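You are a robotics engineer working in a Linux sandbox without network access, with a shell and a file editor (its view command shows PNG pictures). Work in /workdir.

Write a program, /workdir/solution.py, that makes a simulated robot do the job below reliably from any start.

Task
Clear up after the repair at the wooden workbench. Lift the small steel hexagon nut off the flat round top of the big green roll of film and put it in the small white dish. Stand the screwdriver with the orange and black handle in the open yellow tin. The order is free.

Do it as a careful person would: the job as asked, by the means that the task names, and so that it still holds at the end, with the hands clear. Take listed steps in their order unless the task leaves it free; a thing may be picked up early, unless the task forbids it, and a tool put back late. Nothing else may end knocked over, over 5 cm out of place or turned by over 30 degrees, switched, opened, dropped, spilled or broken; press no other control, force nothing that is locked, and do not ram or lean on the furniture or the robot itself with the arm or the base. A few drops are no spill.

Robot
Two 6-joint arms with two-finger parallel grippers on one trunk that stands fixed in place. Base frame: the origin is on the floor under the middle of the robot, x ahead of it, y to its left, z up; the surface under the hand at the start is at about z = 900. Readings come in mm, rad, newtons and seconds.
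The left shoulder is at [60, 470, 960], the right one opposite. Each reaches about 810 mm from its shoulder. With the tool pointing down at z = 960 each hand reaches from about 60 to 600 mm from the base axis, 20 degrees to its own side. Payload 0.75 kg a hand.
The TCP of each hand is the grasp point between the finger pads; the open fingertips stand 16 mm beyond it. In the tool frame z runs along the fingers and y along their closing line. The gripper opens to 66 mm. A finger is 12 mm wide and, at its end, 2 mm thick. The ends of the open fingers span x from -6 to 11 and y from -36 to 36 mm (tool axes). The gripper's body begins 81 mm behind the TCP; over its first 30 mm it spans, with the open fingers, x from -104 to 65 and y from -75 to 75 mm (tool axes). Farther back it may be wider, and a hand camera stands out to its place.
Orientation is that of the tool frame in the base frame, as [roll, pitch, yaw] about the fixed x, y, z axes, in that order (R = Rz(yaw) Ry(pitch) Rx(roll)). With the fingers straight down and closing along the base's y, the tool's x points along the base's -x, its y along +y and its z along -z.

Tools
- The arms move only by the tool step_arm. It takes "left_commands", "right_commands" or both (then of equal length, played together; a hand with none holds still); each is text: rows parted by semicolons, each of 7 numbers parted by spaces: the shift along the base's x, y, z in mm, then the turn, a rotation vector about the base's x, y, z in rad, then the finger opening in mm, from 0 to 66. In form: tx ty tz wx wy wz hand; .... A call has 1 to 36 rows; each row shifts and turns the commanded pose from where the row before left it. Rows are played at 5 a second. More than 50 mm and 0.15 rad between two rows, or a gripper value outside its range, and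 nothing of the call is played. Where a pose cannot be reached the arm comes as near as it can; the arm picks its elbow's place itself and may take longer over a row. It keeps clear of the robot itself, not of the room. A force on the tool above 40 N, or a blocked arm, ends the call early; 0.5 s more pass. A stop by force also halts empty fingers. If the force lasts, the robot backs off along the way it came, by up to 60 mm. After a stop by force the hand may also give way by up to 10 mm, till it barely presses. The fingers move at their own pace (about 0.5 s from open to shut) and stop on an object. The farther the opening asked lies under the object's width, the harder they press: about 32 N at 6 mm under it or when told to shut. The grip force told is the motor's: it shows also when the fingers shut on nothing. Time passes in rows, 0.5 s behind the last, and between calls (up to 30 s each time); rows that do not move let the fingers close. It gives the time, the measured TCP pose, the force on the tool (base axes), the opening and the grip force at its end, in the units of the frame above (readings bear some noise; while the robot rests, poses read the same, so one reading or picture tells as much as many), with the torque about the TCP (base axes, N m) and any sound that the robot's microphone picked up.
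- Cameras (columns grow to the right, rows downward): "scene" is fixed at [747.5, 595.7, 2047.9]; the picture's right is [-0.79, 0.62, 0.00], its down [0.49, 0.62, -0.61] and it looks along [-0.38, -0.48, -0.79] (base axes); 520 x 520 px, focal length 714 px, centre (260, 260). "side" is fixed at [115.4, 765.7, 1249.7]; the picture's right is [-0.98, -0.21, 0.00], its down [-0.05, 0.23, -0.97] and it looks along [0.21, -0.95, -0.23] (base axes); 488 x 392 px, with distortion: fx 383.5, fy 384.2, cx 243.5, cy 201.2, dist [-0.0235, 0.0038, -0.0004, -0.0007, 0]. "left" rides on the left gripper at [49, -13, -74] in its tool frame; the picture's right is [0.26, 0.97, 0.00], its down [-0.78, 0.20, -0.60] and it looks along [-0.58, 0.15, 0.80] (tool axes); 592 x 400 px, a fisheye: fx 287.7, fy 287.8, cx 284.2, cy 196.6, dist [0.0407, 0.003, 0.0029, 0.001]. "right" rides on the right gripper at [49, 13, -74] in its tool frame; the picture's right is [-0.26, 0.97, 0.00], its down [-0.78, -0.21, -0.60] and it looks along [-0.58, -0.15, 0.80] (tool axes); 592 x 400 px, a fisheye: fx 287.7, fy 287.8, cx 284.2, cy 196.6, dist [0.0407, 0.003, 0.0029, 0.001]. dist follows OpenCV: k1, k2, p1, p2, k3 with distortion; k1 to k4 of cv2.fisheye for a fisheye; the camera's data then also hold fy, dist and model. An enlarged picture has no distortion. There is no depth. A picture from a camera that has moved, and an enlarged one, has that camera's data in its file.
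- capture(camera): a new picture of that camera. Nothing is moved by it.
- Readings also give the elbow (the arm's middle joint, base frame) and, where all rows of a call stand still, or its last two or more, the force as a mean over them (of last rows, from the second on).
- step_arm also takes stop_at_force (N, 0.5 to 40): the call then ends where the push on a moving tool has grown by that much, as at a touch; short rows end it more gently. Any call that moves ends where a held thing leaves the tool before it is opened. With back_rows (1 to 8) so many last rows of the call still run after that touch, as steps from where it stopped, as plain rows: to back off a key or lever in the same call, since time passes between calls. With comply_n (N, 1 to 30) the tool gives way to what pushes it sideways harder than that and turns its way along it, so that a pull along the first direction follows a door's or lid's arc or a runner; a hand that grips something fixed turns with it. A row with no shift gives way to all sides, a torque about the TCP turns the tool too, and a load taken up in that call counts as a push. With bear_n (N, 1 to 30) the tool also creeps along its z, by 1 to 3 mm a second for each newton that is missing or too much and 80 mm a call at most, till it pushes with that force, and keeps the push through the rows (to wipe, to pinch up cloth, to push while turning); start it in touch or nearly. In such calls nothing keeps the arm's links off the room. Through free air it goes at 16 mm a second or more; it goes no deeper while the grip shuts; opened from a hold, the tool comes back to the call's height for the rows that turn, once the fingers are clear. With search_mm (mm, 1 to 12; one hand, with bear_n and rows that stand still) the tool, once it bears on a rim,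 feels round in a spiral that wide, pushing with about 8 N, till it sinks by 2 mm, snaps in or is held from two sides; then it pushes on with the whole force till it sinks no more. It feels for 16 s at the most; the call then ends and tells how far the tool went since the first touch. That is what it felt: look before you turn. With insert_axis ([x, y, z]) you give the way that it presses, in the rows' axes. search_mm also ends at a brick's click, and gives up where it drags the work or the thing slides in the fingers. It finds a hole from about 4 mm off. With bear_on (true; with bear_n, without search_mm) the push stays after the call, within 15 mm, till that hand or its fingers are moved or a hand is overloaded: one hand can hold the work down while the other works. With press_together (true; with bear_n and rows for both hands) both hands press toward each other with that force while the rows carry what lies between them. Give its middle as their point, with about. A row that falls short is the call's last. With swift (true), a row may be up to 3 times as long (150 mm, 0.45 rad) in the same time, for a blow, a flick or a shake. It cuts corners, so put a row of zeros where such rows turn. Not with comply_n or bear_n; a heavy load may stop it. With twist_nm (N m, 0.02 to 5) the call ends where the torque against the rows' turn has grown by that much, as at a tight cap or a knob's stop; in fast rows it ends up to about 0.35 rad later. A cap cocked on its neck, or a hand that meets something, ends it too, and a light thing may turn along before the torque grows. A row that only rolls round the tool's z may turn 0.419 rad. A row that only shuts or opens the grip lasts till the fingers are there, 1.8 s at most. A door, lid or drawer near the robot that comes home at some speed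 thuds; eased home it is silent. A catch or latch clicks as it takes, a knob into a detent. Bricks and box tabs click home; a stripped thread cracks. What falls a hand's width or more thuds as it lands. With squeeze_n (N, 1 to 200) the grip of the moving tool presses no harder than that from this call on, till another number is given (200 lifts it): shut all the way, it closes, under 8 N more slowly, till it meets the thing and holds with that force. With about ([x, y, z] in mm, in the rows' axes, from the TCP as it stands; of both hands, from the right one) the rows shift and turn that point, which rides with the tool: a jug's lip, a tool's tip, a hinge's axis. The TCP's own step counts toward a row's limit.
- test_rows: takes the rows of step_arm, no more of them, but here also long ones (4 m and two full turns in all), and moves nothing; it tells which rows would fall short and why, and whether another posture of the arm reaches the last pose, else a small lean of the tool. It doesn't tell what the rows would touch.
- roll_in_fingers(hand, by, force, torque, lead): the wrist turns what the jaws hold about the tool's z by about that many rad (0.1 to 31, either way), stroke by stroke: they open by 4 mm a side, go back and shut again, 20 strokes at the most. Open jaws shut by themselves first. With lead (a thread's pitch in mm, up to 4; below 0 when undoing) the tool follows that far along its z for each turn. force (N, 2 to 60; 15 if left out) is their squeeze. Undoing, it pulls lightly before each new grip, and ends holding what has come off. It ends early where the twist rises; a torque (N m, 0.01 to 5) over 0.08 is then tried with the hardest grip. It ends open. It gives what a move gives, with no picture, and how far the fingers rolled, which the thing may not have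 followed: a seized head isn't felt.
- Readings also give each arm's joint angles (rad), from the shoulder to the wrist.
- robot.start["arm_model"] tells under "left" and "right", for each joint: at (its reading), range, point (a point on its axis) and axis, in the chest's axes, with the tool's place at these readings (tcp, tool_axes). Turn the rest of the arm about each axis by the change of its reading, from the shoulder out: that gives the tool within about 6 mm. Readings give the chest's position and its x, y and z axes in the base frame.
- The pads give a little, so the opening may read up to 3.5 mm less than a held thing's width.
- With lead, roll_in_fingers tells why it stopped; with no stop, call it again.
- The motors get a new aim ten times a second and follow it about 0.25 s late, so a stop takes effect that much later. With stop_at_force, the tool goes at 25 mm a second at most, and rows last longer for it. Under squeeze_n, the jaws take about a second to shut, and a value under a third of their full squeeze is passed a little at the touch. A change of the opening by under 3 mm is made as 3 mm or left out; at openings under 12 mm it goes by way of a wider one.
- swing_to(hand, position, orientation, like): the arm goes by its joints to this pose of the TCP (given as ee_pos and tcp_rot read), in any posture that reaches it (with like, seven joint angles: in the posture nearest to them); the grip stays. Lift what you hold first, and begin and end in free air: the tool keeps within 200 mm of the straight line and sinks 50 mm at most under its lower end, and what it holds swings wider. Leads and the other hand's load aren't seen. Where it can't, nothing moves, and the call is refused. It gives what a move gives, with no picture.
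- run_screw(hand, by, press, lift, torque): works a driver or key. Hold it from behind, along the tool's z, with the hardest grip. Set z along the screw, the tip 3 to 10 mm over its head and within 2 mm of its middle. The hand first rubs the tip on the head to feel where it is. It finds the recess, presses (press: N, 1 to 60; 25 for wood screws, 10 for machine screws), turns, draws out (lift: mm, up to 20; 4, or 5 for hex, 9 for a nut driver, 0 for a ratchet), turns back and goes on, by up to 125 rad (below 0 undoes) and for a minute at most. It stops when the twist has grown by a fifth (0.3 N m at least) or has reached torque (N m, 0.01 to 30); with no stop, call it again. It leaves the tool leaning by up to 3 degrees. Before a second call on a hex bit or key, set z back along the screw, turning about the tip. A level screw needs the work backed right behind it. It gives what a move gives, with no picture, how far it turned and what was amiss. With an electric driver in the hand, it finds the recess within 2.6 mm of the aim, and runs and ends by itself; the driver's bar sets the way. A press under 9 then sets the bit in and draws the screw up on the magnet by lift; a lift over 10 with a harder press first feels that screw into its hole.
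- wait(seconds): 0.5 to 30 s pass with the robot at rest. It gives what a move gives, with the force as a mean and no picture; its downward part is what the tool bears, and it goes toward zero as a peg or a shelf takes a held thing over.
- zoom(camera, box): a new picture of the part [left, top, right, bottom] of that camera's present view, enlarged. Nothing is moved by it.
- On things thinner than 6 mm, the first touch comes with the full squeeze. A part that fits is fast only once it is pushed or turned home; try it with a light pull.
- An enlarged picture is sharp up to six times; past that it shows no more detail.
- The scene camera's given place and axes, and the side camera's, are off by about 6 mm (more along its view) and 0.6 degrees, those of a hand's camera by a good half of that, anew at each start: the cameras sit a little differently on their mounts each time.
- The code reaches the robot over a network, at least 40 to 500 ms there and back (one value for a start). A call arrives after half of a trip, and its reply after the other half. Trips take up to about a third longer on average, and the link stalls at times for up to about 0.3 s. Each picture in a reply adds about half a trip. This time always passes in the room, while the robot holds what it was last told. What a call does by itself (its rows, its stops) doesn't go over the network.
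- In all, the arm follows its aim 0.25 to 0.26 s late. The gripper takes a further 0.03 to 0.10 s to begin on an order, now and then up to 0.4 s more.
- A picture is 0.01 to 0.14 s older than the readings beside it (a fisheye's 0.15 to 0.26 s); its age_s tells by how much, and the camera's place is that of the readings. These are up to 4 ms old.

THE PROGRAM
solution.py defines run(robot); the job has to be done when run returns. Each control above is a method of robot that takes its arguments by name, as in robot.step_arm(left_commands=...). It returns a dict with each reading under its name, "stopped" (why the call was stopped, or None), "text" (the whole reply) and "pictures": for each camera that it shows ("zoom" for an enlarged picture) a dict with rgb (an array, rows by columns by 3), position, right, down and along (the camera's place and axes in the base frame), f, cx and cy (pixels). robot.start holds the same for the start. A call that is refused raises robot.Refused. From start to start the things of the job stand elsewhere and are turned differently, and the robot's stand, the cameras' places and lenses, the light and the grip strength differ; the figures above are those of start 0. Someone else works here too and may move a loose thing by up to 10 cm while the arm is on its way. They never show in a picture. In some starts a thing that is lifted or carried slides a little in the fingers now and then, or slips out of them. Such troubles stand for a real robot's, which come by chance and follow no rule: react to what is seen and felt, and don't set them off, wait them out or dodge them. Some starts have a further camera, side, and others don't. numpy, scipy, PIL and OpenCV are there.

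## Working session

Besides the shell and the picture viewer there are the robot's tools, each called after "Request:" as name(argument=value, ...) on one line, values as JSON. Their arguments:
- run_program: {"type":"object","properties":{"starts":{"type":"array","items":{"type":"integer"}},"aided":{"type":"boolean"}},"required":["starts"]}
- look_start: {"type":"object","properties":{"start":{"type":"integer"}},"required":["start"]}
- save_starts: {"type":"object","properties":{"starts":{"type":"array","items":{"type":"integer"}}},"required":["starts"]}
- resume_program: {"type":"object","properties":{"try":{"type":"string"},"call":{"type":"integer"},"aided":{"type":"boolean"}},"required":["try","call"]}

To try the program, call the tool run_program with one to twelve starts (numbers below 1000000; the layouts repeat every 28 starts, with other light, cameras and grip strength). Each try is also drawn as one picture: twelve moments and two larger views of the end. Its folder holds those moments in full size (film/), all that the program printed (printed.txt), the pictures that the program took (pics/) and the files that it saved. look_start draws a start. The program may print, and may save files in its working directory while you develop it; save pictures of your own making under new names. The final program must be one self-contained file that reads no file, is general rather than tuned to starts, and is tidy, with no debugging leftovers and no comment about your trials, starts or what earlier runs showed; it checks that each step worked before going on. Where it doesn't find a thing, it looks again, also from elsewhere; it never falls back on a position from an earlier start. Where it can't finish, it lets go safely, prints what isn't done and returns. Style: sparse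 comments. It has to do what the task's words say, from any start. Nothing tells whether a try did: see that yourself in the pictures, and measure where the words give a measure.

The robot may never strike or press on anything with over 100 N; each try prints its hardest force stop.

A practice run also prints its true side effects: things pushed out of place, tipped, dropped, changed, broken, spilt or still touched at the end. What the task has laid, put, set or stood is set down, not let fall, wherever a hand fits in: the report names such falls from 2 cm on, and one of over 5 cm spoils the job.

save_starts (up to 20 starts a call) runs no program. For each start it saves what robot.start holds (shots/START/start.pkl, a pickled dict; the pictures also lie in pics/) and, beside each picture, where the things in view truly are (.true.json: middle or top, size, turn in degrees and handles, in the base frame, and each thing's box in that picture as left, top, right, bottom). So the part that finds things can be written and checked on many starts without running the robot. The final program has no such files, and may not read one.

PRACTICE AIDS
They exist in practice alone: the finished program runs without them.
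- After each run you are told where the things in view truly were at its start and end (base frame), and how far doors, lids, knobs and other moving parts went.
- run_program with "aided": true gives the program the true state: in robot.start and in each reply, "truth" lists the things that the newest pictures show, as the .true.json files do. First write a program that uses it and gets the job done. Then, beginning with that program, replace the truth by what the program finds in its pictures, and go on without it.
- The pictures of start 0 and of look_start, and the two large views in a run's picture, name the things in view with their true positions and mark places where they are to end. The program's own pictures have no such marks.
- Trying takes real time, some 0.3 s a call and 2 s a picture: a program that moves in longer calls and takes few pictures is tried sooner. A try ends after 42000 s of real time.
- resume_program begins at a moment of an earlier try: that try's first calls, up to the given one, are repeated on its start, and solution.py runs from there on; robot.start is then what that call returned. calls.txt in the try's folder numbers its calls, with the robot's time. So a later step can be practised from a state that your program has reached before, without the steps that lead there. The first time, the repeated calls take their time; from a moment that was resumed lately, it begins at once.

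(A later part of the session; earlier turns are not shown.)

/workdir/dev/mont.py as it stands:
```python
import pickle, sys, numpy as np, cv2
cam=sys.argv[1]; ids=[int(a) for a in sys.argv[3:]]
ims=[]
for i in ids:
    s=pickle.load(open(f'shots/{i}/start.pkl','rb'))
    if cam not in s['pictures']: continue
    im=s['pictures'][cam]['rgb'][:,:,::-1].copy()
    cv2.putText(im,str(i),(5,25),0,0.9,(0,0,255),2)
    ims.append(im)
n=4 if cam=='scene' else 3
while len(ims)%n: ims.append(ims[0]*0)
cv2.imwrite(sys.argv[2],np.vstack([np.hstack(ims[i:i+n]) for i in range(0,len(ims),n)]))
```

View /workdir/dev/m1.png

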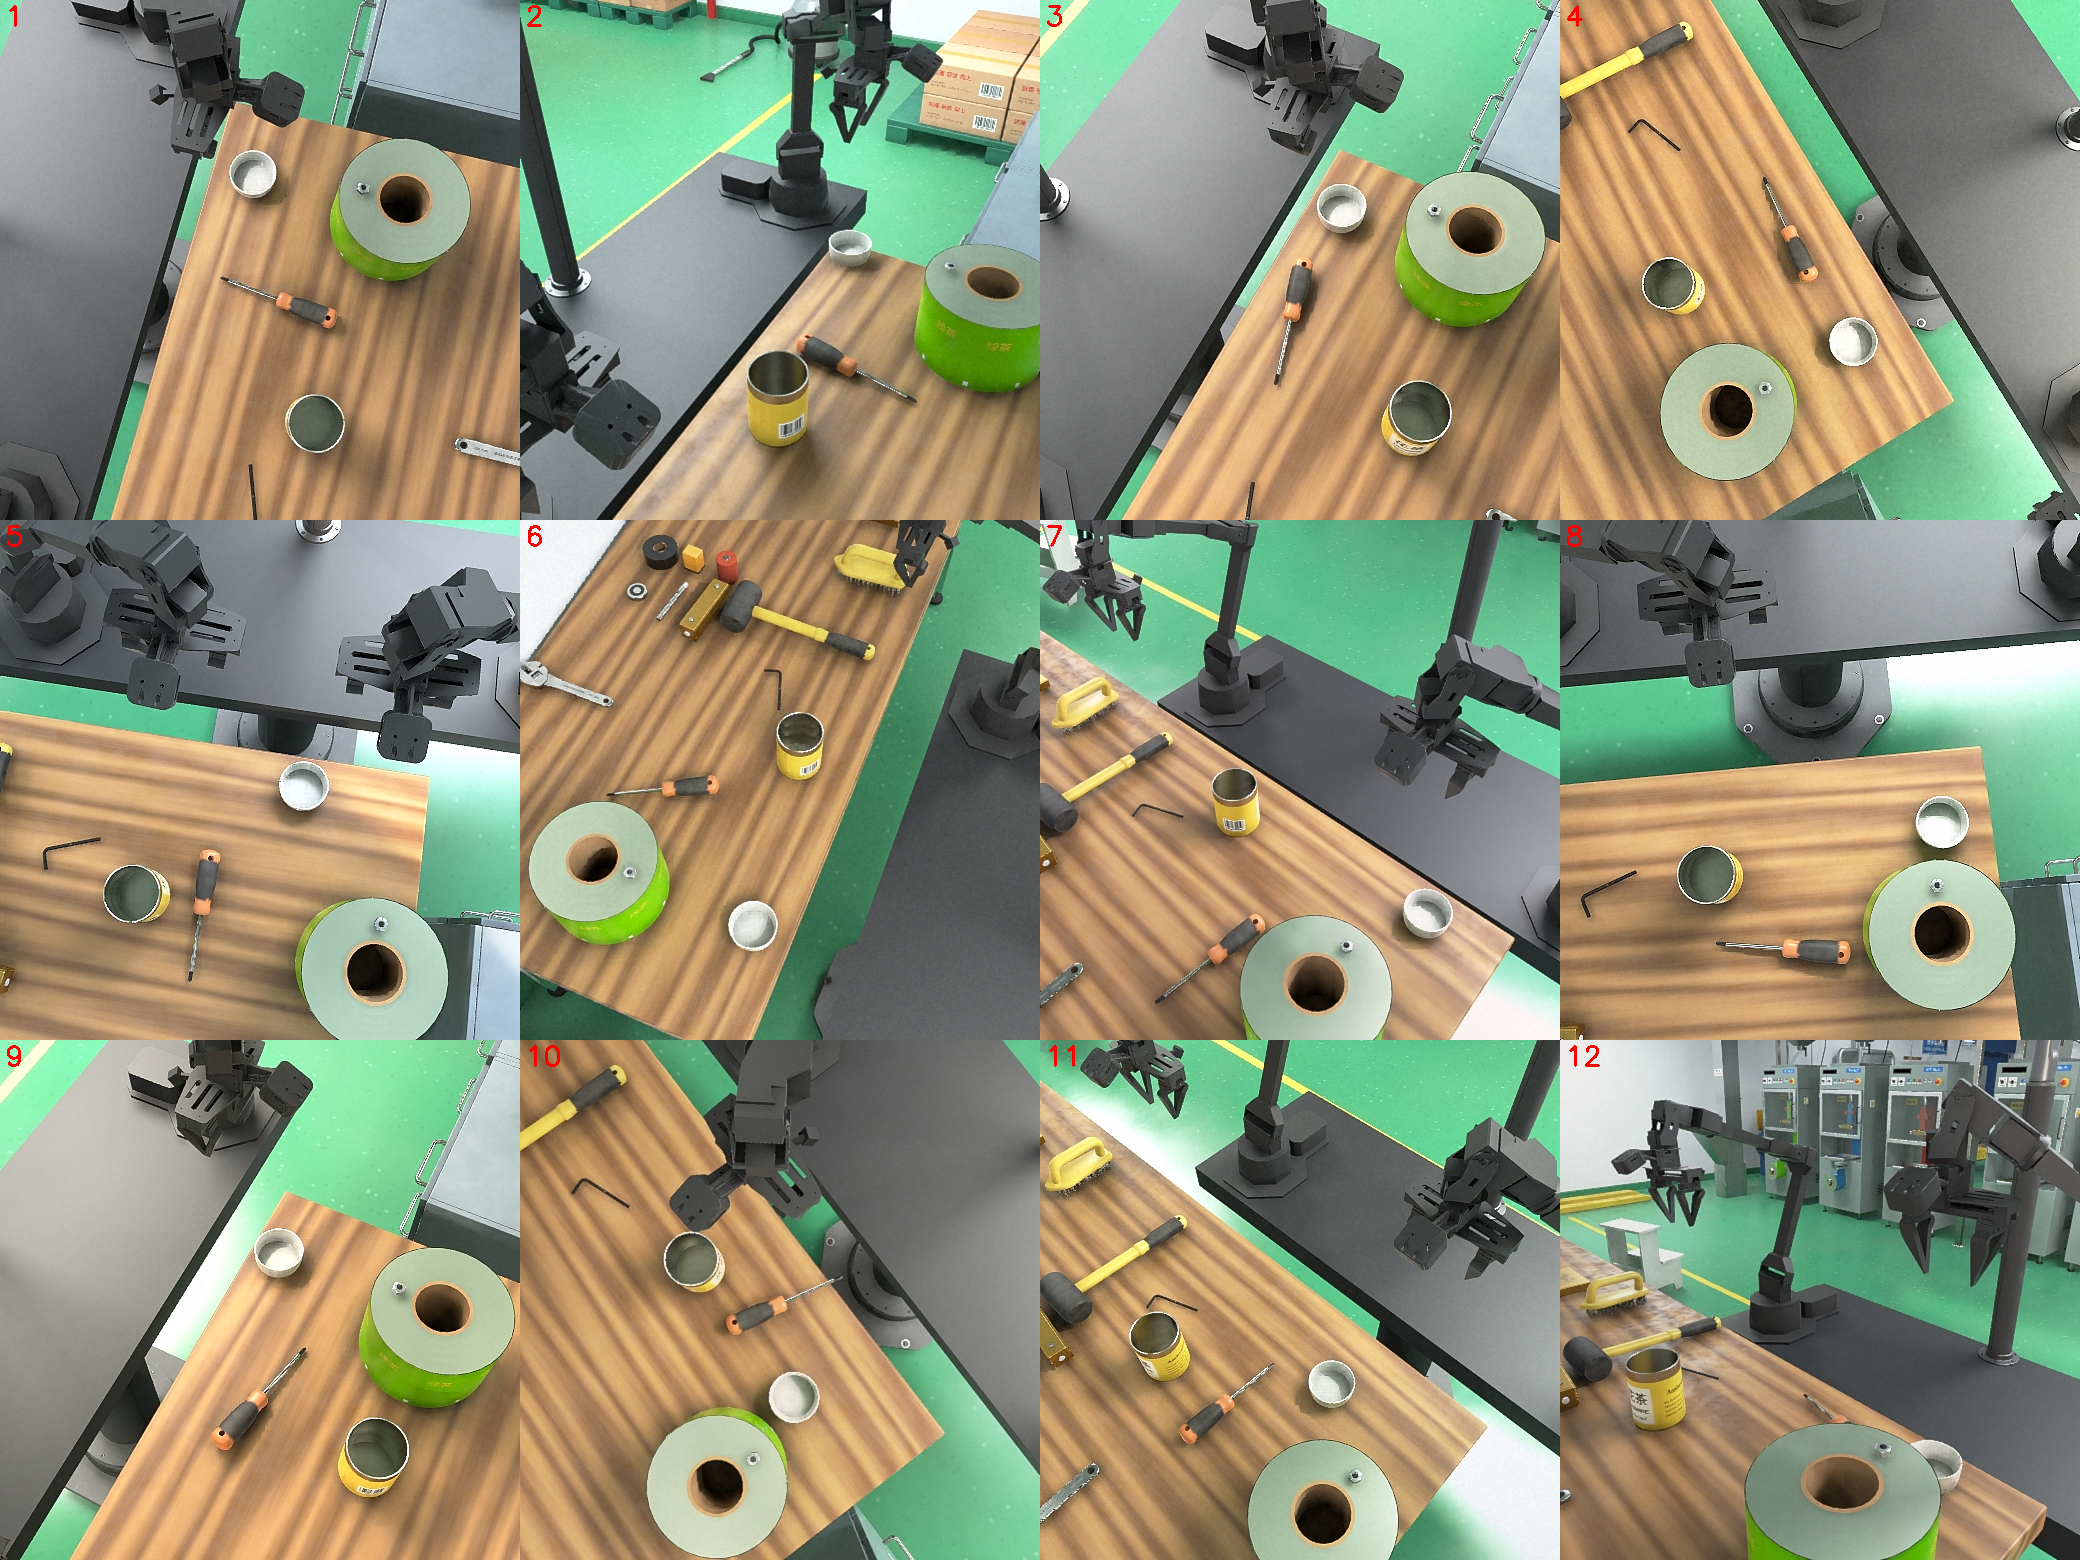

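```bash
cd /workdir; python3 dev/mont.py left dev/m3.png 1 2 4 5 7 9 10 12 19; python3 dev/mont.py side dev/m4.png 1 2 4 5 7 9 10 12 19; cat shots/6/pics/000_scene.true.json
```

```text
{"time_s": 0.0, "things": [{"name": "nut", "centre": [535.0, 174.0, 1034.0], "size": [19.0, 16.0, 8.0], "yaw": -90.0, "tilt": 0, "foot_top_z": [1030.0, 1038.0], "box": [104, 347, 117, 359]}, {"name": "oven dish", "top": [344.0, 151.0, 904.0], "size": [52.0, 52.0], "yaw": 47.0}, {"name": "cross screwdriver", "centre": [598.0, -21.0, 915.0], "size": [204.0, 34.0, 31.0], "yaw": 27.0, "tilt": 0, "foot_top_z": [900.0, 931.0], "handles": [[548.0, -47.0, 915.0]], "box": [86, 256, 199, 277]}, {"name": "tea tin", "centre": [392.0, -176.0, 952.0], "size": [82.0, 82.0, 105.0], "yaw": -11.0, "tilt": 0, "foot_top_z": [900.0, 1005.0], "box": [257, 192, 304, 261]}, {"name": "scrubbing brush", "centre": [417.0, -650.0, 942.0], "size": [163.0, 63.0, 84.0], "yaw": 0.0, "tilt": 0, "foot_top_z": [900.0, 984.0], "handles": [[407.0, -650.0, 975.0]], "box": [314, 24, 389, 76]}, {"name": "hex key", "centre": [500.0, -306.0, 902.0], "size": [95.0, 36.0, 5.0], "yaw": -70.0, "tilt": 0, "foot_top_z": [900.0, 905.0], "handles": [[483.0, -302.0, 902.0]], "box": [244, 149, 262, 190]}, {"name": "rubber mallet", "centre": [500.0, -456.0, 929.0], "size": [319.0, 101.0, 58.0], "yaw": 0.0, "tilt": 0, "foot_top_z": [900.0, 958.0], "handles": [[400.0, -456.0, 915.0]], "box": [200, 60, 355, 140]}]}
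```

View /workdir/dev/m3.png

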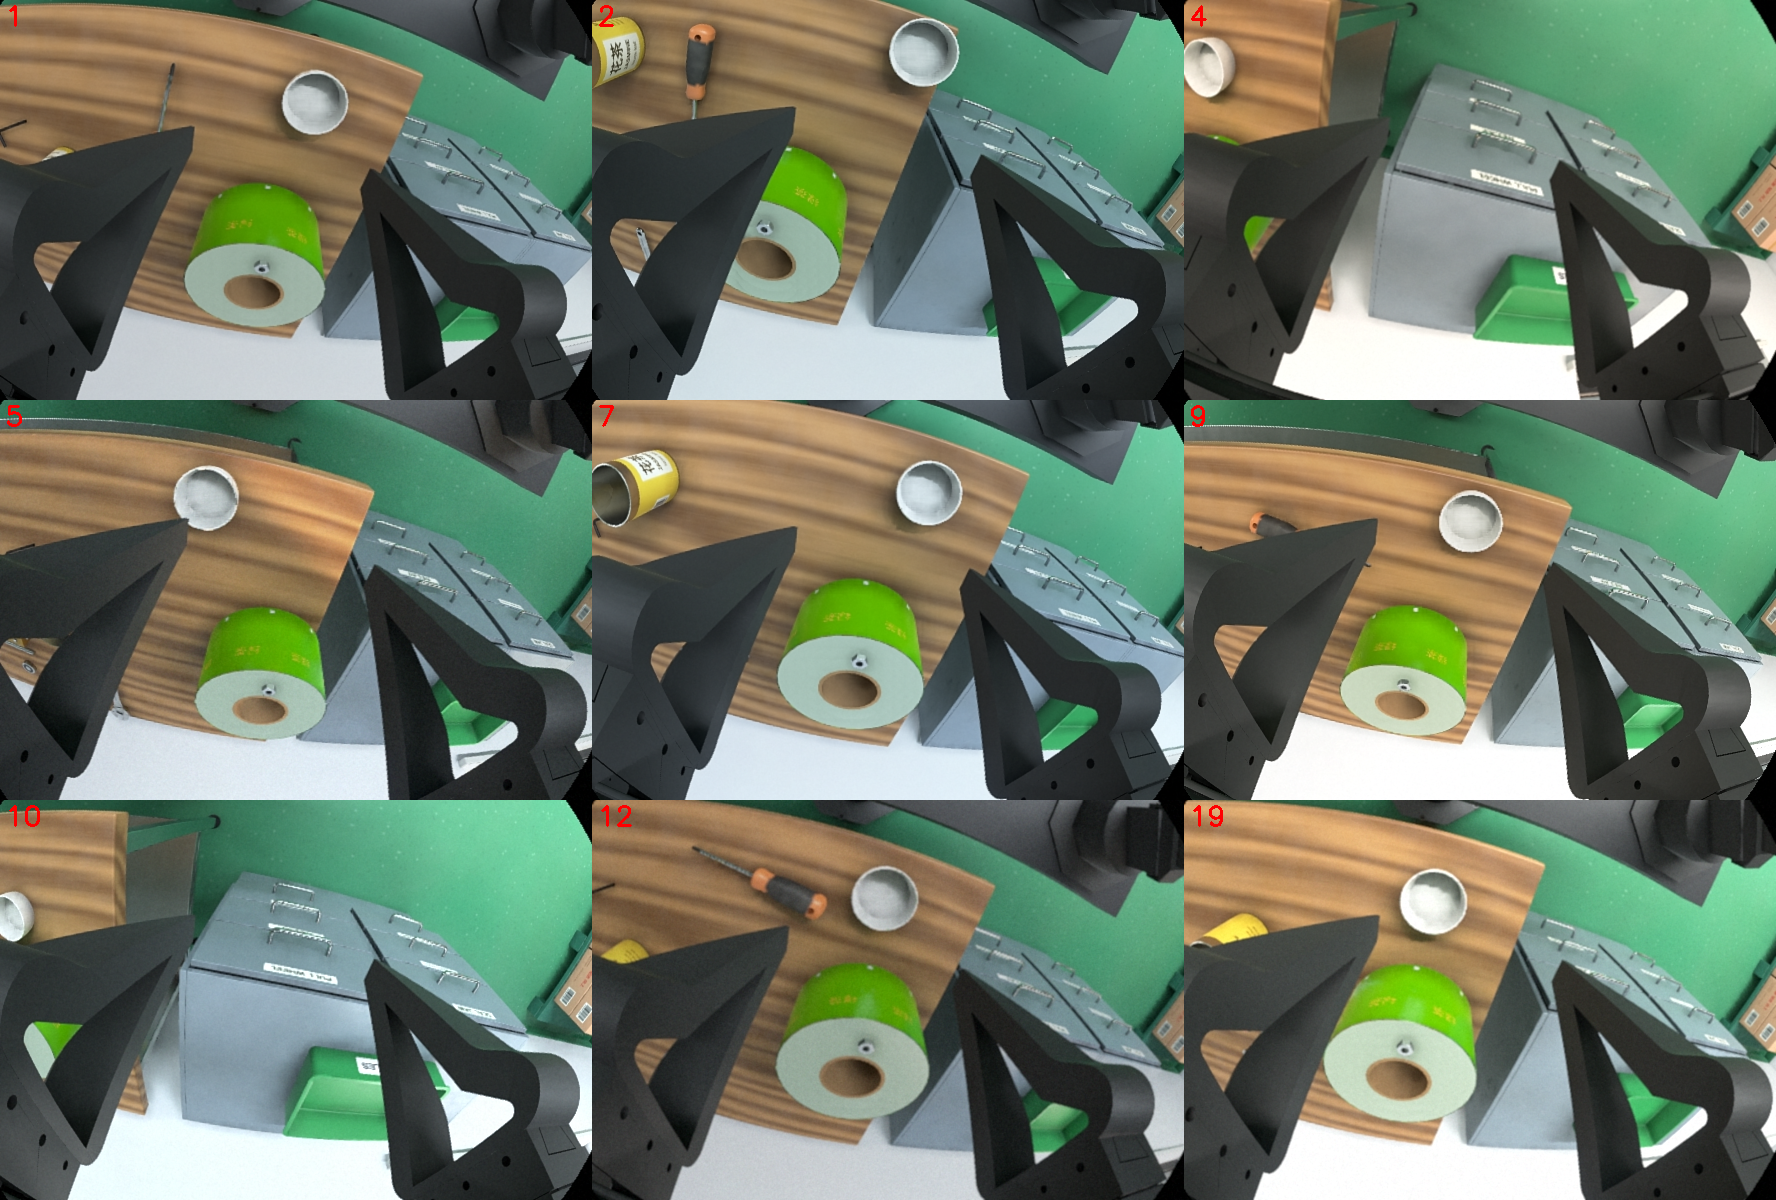

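View /workdir/dev/m2.png

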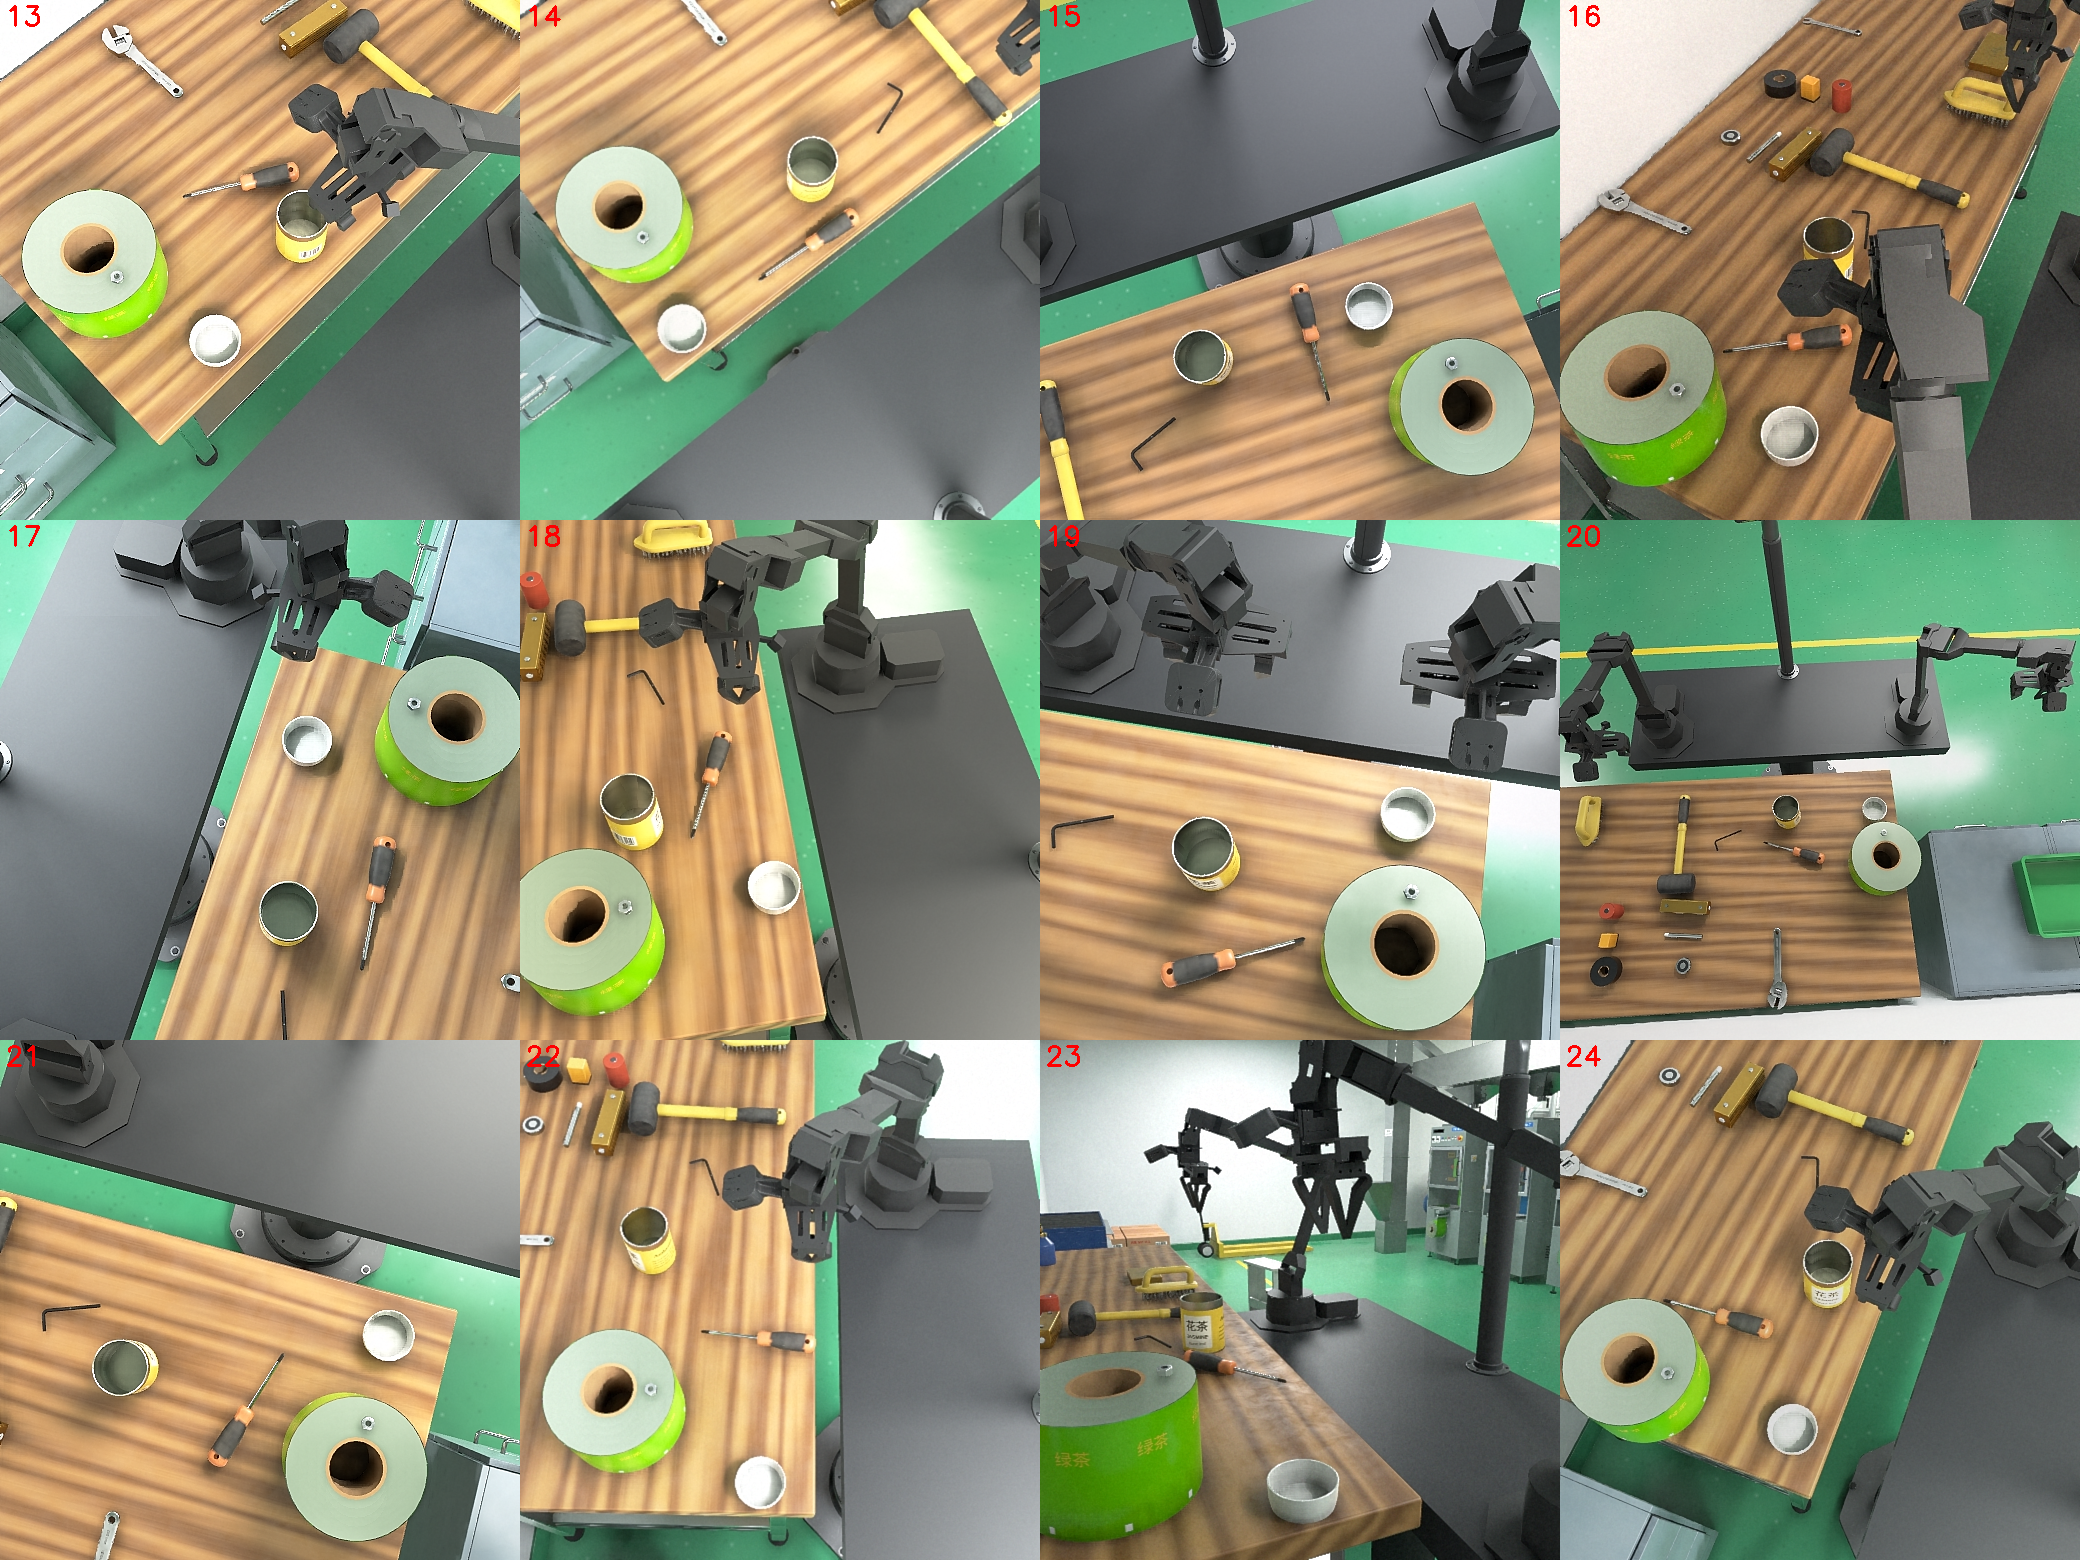

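```bash
cd /workdir; cat > dev/util.py <<'E'
import pickle, json, glob, numpy as np, cv2
def load(i):
    s=pickle.load(open(f'/workdir/shots/{i}/start.pkl','rb'))
    return s, truth(i)
def truth(i):
    th={}
    for j in (i%28, i%28+28, i%28+56, i):
        for f in glob.glob(f'/workdir/shots/{j}/pics/*.true.json'):
            for t in json.load(open(f))['things']: th[t['name']]=t
    n=np.array(th['nut']['centre'][:2])
    out=dict(nut=n, roll=n+[65,0], dish=np.array(th['oven dish']['top'][:2]), tin=np.array(th['tea tin']['centre'][:2]), sd=np.array(th['cross screwdriver']['centre'][:2]), yaw=np.radians(th['cross screwdriver']['yaw']), handle=np.array(th['cross screwdriver']['handles'][0][:2]), all=th)
    return out
def proj(p,P):
    R=np.array([p['right'],p['down'],p['along']],float)
    c=(np.asarray(P,float)-p['position'])@R.T
    if p.get('model')=='fisheye':
        r=np.hypot(c[...,0],c[...,1])+1e-9; t=np.arctan2(r,c[...,2]); k=p['dist']
        td=t*(1+k[0]*t**2+k[1]*t**4+k[2]*t**6+k[3]*t**8)
        x,y=c[...,0]/r*td,c[...,1]/r*td
    else:
        x,y=c[...,0]/c[...,2],c[...,1]/c[...,2]
        if p.get('model')=='radial':
            k=p['dist']; r2=x*x+y*y; g=1+k[0]*r2+k[1]*r2*r2+k[4]*r2**3
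            x,y=x*g+2*k[2]*x*y+k[3]*(r2+2*x*x), y*g+k[2]*(r2+2*y*y)+2*k[3]*x*y
    return np.stack([p['cx']+p['f']*x,p['cy']+p.get('fy',p['f'])*y],-1)
def circ(c,r,z,n=60):
    a=np.linspace(0,2*np.pi,n,endpoint=False)
    return np.stack([c[0]+r*np.cos(a),c[1]+r*np.sin(a),np.full(n,z)],1)
def draw(p,t,sc=1):
    im=cv2.resize(p['rgb'][:,:,::-1],None,fx=sc,fy=sc,interpolation=cv2.INTER_CUBIC)
    a=np.array([np.cos(t['yaw']),np.sin(t['yaw'])])
    for P in [circ(t['roll'],100,1030),circ(t['roll'],100,900),circ(t['nut'],9,1038,6),circ(t['dish'],40,930),circ(t['tin'],41,1005),circ(t['tin'],41,900),np.array([[*(t['sd']+k*a),915] for k in np.linspace(-102,102,9)])]:
        for u in proj(p,P):
            if np.abs(u).max()<5000: cv2.circle(im,tuple(int(v) for v in (u+.5)*sc),1,(0,0,255),-1)
    return im
def grid(ims,n,path):
    h=max(i.shape[0] for i in ims); w=max(i.shape[1] for i in ims)
    ims=[cv2.copyMakeBorder(i,0,h-i.shape[0],0,w-i.shape[1],0) for i in ims]
    while len(ims)%n: ims.append(ims[0]*0)
    cv2.imwrite(path,np.vstack([np.hstack(ims[i:i+n]) for i in range(0,len(ims),n)]))
E
cd dev; python3 - <<'E'
from util import *
ims=[]
for i in [0,1,2,3,7,12]:
    s,t=load(i); ims.append(draw(s['pictures']['left'],t))
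grid(ims,3,'m1.png')
for i in range(28):
    t=truth(i)
    h=t['handle']
    out=f"{i:2d} "
    for nm,sh in (('L',[60,470]),('R',[60,-470])):
        d=h-sh; az=np.degrees(np.arctan2(d[1],d[0])); rel=(np.degrees(t['yaw'])-az+180)%360-180
        out+=f"{nm}: handle r={np.hypot(*d):4.0f} rel={rel:5.0f} tin r={np.hypot(*(t['tin']-sh)):4.0f} | "
    out+=f"nut rL={np.hypot(*(t['nut']-[60,470])):4.0f} dish rL={np.hypot(*(t['dish']-[60,470])):4.0f} dish-roll={np.hypot(*(t['dish']-t['roll'])):4.0f} h-tin={np.hypot(*(h-t['tin'])):4.0f} h-roll={np.hypot(*(h-t['roll'])):4.0f}"
    print(out)
E
```

```text
 0 L: handle r= 632 rel= -148 tin r= 771 | R: handle r= 651 rel=  118 tin r= 564 | nut rL= 460 dish rL= 300 dish-roll= 247 h-tin= 162 h-roll= 218
 1 L: handle r= 644 rel= -135 tin r= 809 | R: handle r= 583 rel=  125 tin r= 508 | nut rL= 536 dish rL= 391 dish-roll= 246 h-tin= 177 h-roll= 207
 2 L: handle r= 560 rel=   54 tin r= 685 | R: handle r= 541 rel=  -63 tin r= 424 | nut rL= 540 dish rL= 296 dish-roll= 305 h-tin= 143 h-roll= 252
 3 L: handle r= 498 rel=  -12 tin r= 732 | R: handle r= 548 rel= -140 tin r= 607 | nut rL= 472 dish rL= 367 dish-roll= 209 h-tin= 270 h-roll= 258
 4 L: handle r= 607 rel=  -38 tin r= 776 | R: handle r= 533 rel= -149 tin r= 645 | nut rL= 591 dish rL= 468 dish-roll= 221 h-tin= 213 h-roll= 273
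 5 L: handle r= 716 rel=   52 tin r= 815 | R: handle r= 587 rel=  -39 tin r= 565 | nut rL= 562 dish rL= 509 dish-roll= 293 h-tin= 102 h-roll= 274
 6 L: handle r= 711 rel=   74 tin r= 726 | R: handle r= 646 rel=  -14 tin r= 443 | nut rL= 560 dish rL= 427 dish-roll= 257 h-tin= 202 h-roll= 227
 7 L: handle r= 625 rel=   33 tin r= 660 | R: handle r= 710 rel=  -56 tin r= 456 | nut rL= 487 dish rL= 312 dish-roll= 255 h-tin= 255 h-roll= 172
 8 L: handle r= 797 rel=  -59 tin r= 818 | R: handle r= 751 rel= -134 tin r= 564 | nut rL= 633 dish rL= 533 dish-roll= 164 h-tin= 195 h-roll= 169
 9 L: handle r= 677 rel=  137 tin r= 775 | R: handle r= 491 rel=   31 tin r= 653 | nut rL= 588 dish rL= 406 dish-roll= 274 h-tin= 194 h-roll= 312
10 L: handle r= 661 rel= -134 tin r= 775 | R: handle r= 519 rel=  121 tin r= 458 | nut rL= 615 dish rL= 564 dish-roll= 162 h-tin= 121 h-roll= 252
11 L: handle r= 755 rel= -138 tin r= 841 | R: handle r= 688 rel=  141 tin r= 587 | nut rL= 544 dish rL= 541 dish-roll= 237 h-tin= 144 h-roll= 257
12 L: handle r= 499 rel=  -43 tin r= 826 | R: handle r= 579 rel= -164 tin r= 503 | nut rL= 472 dish rL= 388 dish-roll= 205 h-tin= 328 h-roll= 220
13 L: handle r= 780 rel=  115 tin r= 682 | R: handle r= 495 rel=   23 tin r= 440 | nut rL= 533 dish rL= 473 dish-roll= 214 h-tin= 124 h-roll= 329
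14 L: handle r= 655 rel=  154 tin r= 720 | R: handle r= 414 rel=   32 tin r= 462 | nut rL= 527 dish rL= 401 dish-roll= 202 h-tin= 101 h-roll= 347
15 L: handle r= 569 rel=   53 tin r= 740 | R: handle r= 557 rel=  -60 tin r= 439 | nut rL= 562 dish rL= 505 dish-roll= 211 h-tin= 184 h-roll= 290
16 L: handle r= 649 rel=   89 tin r= 785 | R: handle r= 569 rel=  -12 tin r= 527 | nut rL= 560 dish rL= 497 dish-roll= 198 h-tin= 139 h-roll= 273
17 L: handle r= 624 rel=  -37 tin r= 653 | R: handle r= 637 rel= -134 tin r= 473 | nut rL= 461 dish rL= 394 dish-roll= 213 h-tin= 165 h-roll= 224
18 L: handle r= 774 rel=  138 tin r= 740 | R: handle r= 350 rel=   31 tin r= 533 | nut rL= 597 dish rL= 513 dish-roll= 278 h-tin= 184 h-roll= 373
19 L: handle r= 801 rel=  164 tin r= 720 | R: handle r= 618 rel=   82 tin r= 490 | nut rL= 517 dish rL= 428 dish-roll= 202 h-tin= 151 h-roll= 276
20 L: handle r= 655 rel=  -70 tin r= 608 | R: handle r= 730 rel= -155 tin r= 591 | nut rL= 513 dish rL= 418 dish-roll= 171 h-tin= 150 h-roll= 222
21 L: handle r= 732 rel= -151 tin r= 831 | R: handle r= 659 rel=  124 tin r= 502 | nut rL= 546 dish rL= 435 dish-roll= 202 h-tin= 191 h-roll= 185
22 L: handle r= 600 rel=   62 tin r= 872 | R: handle r= 437 rel=  -67 tin r= 516 | nut rL= 604 dish rL= 406 dish-roll= 259 h-tin= 310 h-roll= 304
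23 L: handle r= 618 rel= -167 tin r= 711 | R: handle r= 515 rel=   82 tin r= 418 | nut rL= 483 dish rL= 320 dish-roll= 223 h-tin= 115 h-roll= 349
24 L: handle r= 695 rel=   56 tin r= 743 | R: handle r= 580 rel=  -38 tin r= 424 | nut rL= 618 dish rL= 495 dish-roll= 256 h-tin= 158 h-roll= 190
25 L: handle r= 614 rel= -115 tin r= 705 | R: handle r= 708 rel=  155 tin r= 510 | nut rL= 496 dish rL= 449 dish-roll= 278 h-tin= 210 h-roll= 151
26 L: handle r= 614 rel=  -17 tin r= 858 | R: handle r= 576 rel= -122 tin r= 662 | nut rL= 539 dish rL= 436 dish-roll= 176 h-tin= 258 h-roll= 297
27 L: handle r= 674 rel= -132 tin r= 836 | R: handle r= 628 rel=  136 tin r= 625 | nut rL= 493 dish rL= 383 dish-roll= 249 h-tin= 163 h-roll= 256
```

View /workdir/dev/m1.png

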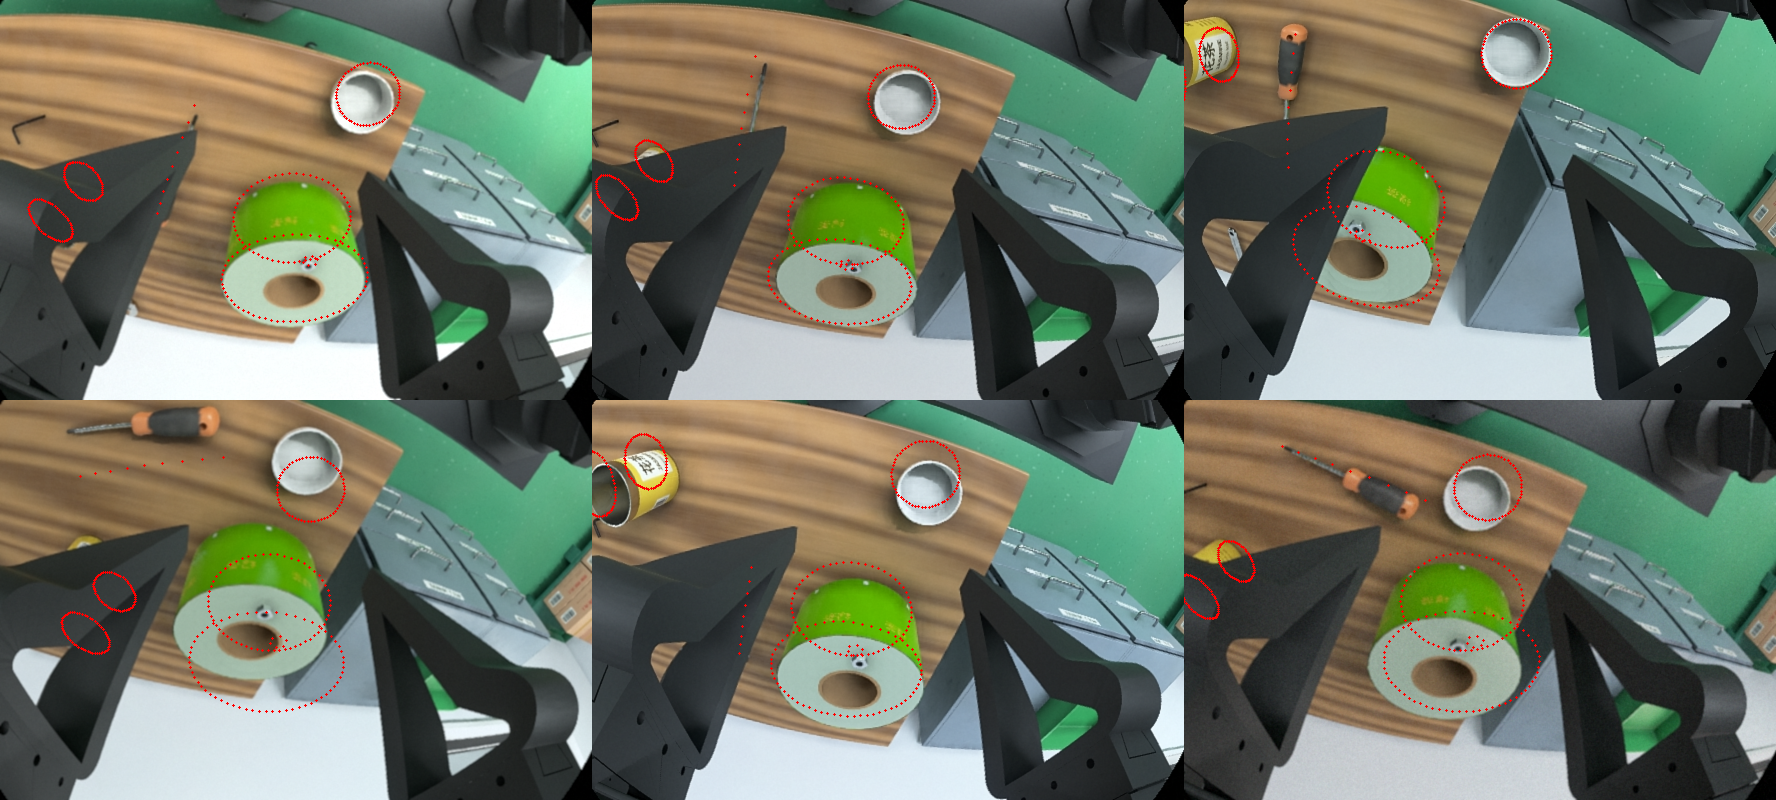

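```bash
cd /workdir; cat > solution.py <<'E'
import numpy as np, pickle, time
def show(tag,r):
    print('---',tag); print(r['text']); print('keys',[k for k in r if not k.startswith(('left','right','chest'))], {c:{a:(b if a!='rgb' else b.shape) for a,b in p.items()} for c,p in r.get('pictures',{}).items()} if tag in('a','zoom','cap') else list(r.get('pictures',{})))
def brief(tag,r):
    print(tag,r['clock'],r['left_ee_pos'],r['left_tcp_rot'],r['left_contact_force'],r['left_gripper_width'],r['left_grip_force'],r['stopped'],list(r.get('pictures',{})))
def run(robot):
    print([a for a in dir(robot) if not a.startswith('_')])
    r=robot.step_arm(left_commands='0 0 0 0 0 0 66'); show('a',r)
    r=robot.step_arm(left_commands='40 20 0 0 0 0 66;40 20 0 0 0 0 66;40 20 0 0 0 0 66'); brief('b',r)
    r=robot.step_arm(left_commands='0 0 0 0 0 0 66'); brief('c',r)
    r=robot.step_arm(left_commands='0 0 0 0 0 0 66'); brief('c',r)
    for i in range(6):
        r=robot.step_arm(left_commands='2 0 0 0 0 0 66'); brief('d',r)
    for i in range(6):
        r=robot.step_arm(left_commands='-2 0 0 0 0 0 66'); brief('e',r)
    for i in range(6):
        r=robot.step_arm(left_commands='0 0 -2 0 0 0 66'); brief('f',r)
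    for i in range(6):
        r=robot.step_arm(left_commands='0 0 2 0 0 0 66'); brief('g',r)
    r=robot.capture(camera='left'); show('cap',r)
    r=robot.zoom(camera='left',box=[150,80,420,280]); show('zoom',r)
    r=robot.zoom(camera='scene',box=[200,380,320,500]); show('zoom',r)
    r=robot.test_rows(left_commands='400 0 0 0 0 0 66'); show('test',r)
    r=robot.wait(seconds=0.5); show('wait',r)
    for w in (40,20,0):
        r=robot.step_arm(left_commands=f'0 0 0 0 0 0 {w};0 0 0 0 0 0 {w}'); brief('grip',r)
        robot.capture(camera='left')
    r=robot.swing_to(hand='right',position=[400,-250,1100],orientation=[0,1.57,0.5]); show('swing',r)
    robot.capture(camera='scene');robot.capture(camera='side');robot.capture(camera='right')
E
```

```text
(no output)
```

Request:
run_program(starts=[0])

```text
start 0: the program ran to its end; ended at 46 s after 43 calls; force stops 0; side effects: none; picture: runs/003_start0/film.png
truly, at the start (base frame, mm): nut middle [452.0, 230.0, 1034.0], turned -90.0 degrees; oven dish top [271.0, 257.0, 904.0], turned 19.0 degrees; cross screwdriver middle [442.0, 27.0, 915.0], turned 166.0 degrees; tea tin middle [522.0, -147.0, 952.0], turned 51.0 degrees; scrubbing brush middle [367.0, -650.0, 942.0], turned 0.0 degrees; drying dish middle [271.0, 257.0, 915.0], turned 19.0 degrees; rubber mallet middle [417.0, -400.0, 929.0], turned 0.0 degrees; hex key middle [417.0, -250.0, 902.0], turned -70.0 degrees; film roll middle [517.0, 230.0, 965.0], turned -90.0 degrees; seal jaw middle [617.0, -370.0, 920.0], turned -96.0 degrees; pull wheel middle [650.0, -540.0, 930.0], turned -96.0 degrees
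truly, at the end (base frame, mm): nut middle [452.0, 230.0, 1034.0], turned -90.0 degrees; oven dish top [271.0, 257.0, 904.0], turned 19.0 degrees; cross screwdriver middle [442.0, 27.0, 915.0], turned 166.0 degrees; tea tin middle [522.0, -147.0, 952.0], turned 51.0 degrees; hex key middle [417.0, -250.0, 902.0], turned -70.0 degrees; rubber mallet middle [417.0, -400.0, 929.0], turned 0.0 degrees; film roll middle [517.0, 230.0, 965.0], turned -90.0 degrees; drying dish middle [271.0, 257.0, 915.0], turned 19.0 degrees; seal jaw middle [617.0, -370.0, 920.0], turned -96.0 degrees; cartridge heater middle [696.0, -376.0, 906.0], turned -96.0 degrees; pull wheel middle [650.0, -540.0, 930.0], turned -96.0 degrees; scrubbing brush middle [367.0, -650.0, 942.0], turned 0.0 degrees
 it has an f, cx and cy of its own
keys ['stopped', 'text', '4.33 times; it has an f, cx and cy of its own', 'pictures'] {'zoom': {'position': array([ 747.5,  595.7, 2047.9]), 'right': array([-0.7873,  0.6166,  0.    ]), 'down': array([ 0.4888,  0.6241, -0.6095]), 'along': array([-0.3758, -0.4799, -0.7927]), 'f': 3095.5, 'cx': 260.0, 'cy': -520.0, 'age_s': 0.036, 'rgb': (520, 520, 3)}}
--- test
left hand would fall short: row 1 (row 1: joint 5 at its end (1 is at the shoulder); short by 381.0 mm and 0.0 rad; no clear posture reaches the last pose from here)
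keys ['stopped', 'text', 'pictures'] []
--- wait
clock: 34.1
left_ee_pos: [365.7, 206.7, 1190.9]
left_tcp_rot: [-3.137, 0.005, -3.141]
left_contact_force: [-11.3, 9.8, -13.8]
left_mean force: [-11.71, 11.01, -13.77]
left_moment: [-0.18, -0.21, -0.05]
left_gripper_width: 66.0
left_grip_force: 0.1
left_joint angles: [0.71, 0.321, 0.0, 0.667, 0.002, 2.145, 0.71]
left_elbow: [175.1, 371.0, 1226.1]
right_ee_pos: [300.4, -470.2, 1158.5]
right_tcp_rot: [3.138, -0.005, 3.136]
right_contact_force: [1.3, 0.9, 2.2]
right_mean force: [2.3, 0.43, 2.14]
right_moment: [-0.03, -0.05, -0.02]
right_gripper_width: 66.0
right_grip_force: 0.0
right_joint angles: [-0.003, -0.337, 0.0, 1.583, 0.003, 1.901, 0.002]
right_elbow: [16.9, -470.2, 1263.2]
chest position: [-0.0, 0.1, 960.0]
chest axes: [[1.0, 0.0, 0.0], [0.0, 1.0, 0.0], [0.0, 0.0, 1.0]]
keys ['stopped', 'text', 'clock', 'pictures'] []
grip 35.6 [365.6, 206.8, 1190.9] [-3.137, 0.003, -3.141] [-14.9, 11.9, -17.6] 40.1 0.1 None []
grip 37.6 [365.5, 206.8, 1190.9] [-3.138, 0.002, -3.142] [-15.2, 13.5, -16.4] 20.1 0.1 None []
grip 39.7 [366.0, 206.3, 1191.1] [-3.136, 0.004, -3.142] [-15.4, 13.0, -18.3] 0.0 24.7 None []
--- swing
clock: 44.1
left_ee_pos: [366.1, 206.2, 1191.4]
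left_tcp_rot: [-3.136, 0.005, 3.142]
left_contact_force: [-11.4, 10.5, -13.1]
left_moment: [-0.21, -0.18, -0.02]
left_gripper_width: 0.0
left_grip_force: 24.6
left_joint angles: [0.71, 0.328, 0.0, 0.656, 0.002, 2.152, 0.71]
left_elbow: [175.8, 370.0, 1224.9]
right_ee_pos: [401.1, -250.3, 1096.2]
right_tcp_rot: [-3.14, 1.555, -2.639]
right_contact_force: [4.0, 0.2, 6.5]
right_moment: [-0.24, 0.27, 0.12]
right_gripper_width: 66.0
right_grip_force: 0.1
right_joint angles: [0.641, -0.344, 0.0, 2.489, 0.258, -0.571, -0.218]
right_elbow: [24.1, -497.0, 1262.9]
chest position: [-0.0, 0.1, 960.0]
chest axes: [[1.0, 0.0, 0.0], [0.0, 1.0, 0.0], [0.0, 0.0, 1.0]]
keys ['stopped', 'text', 'clock', 'pictures'] []
```

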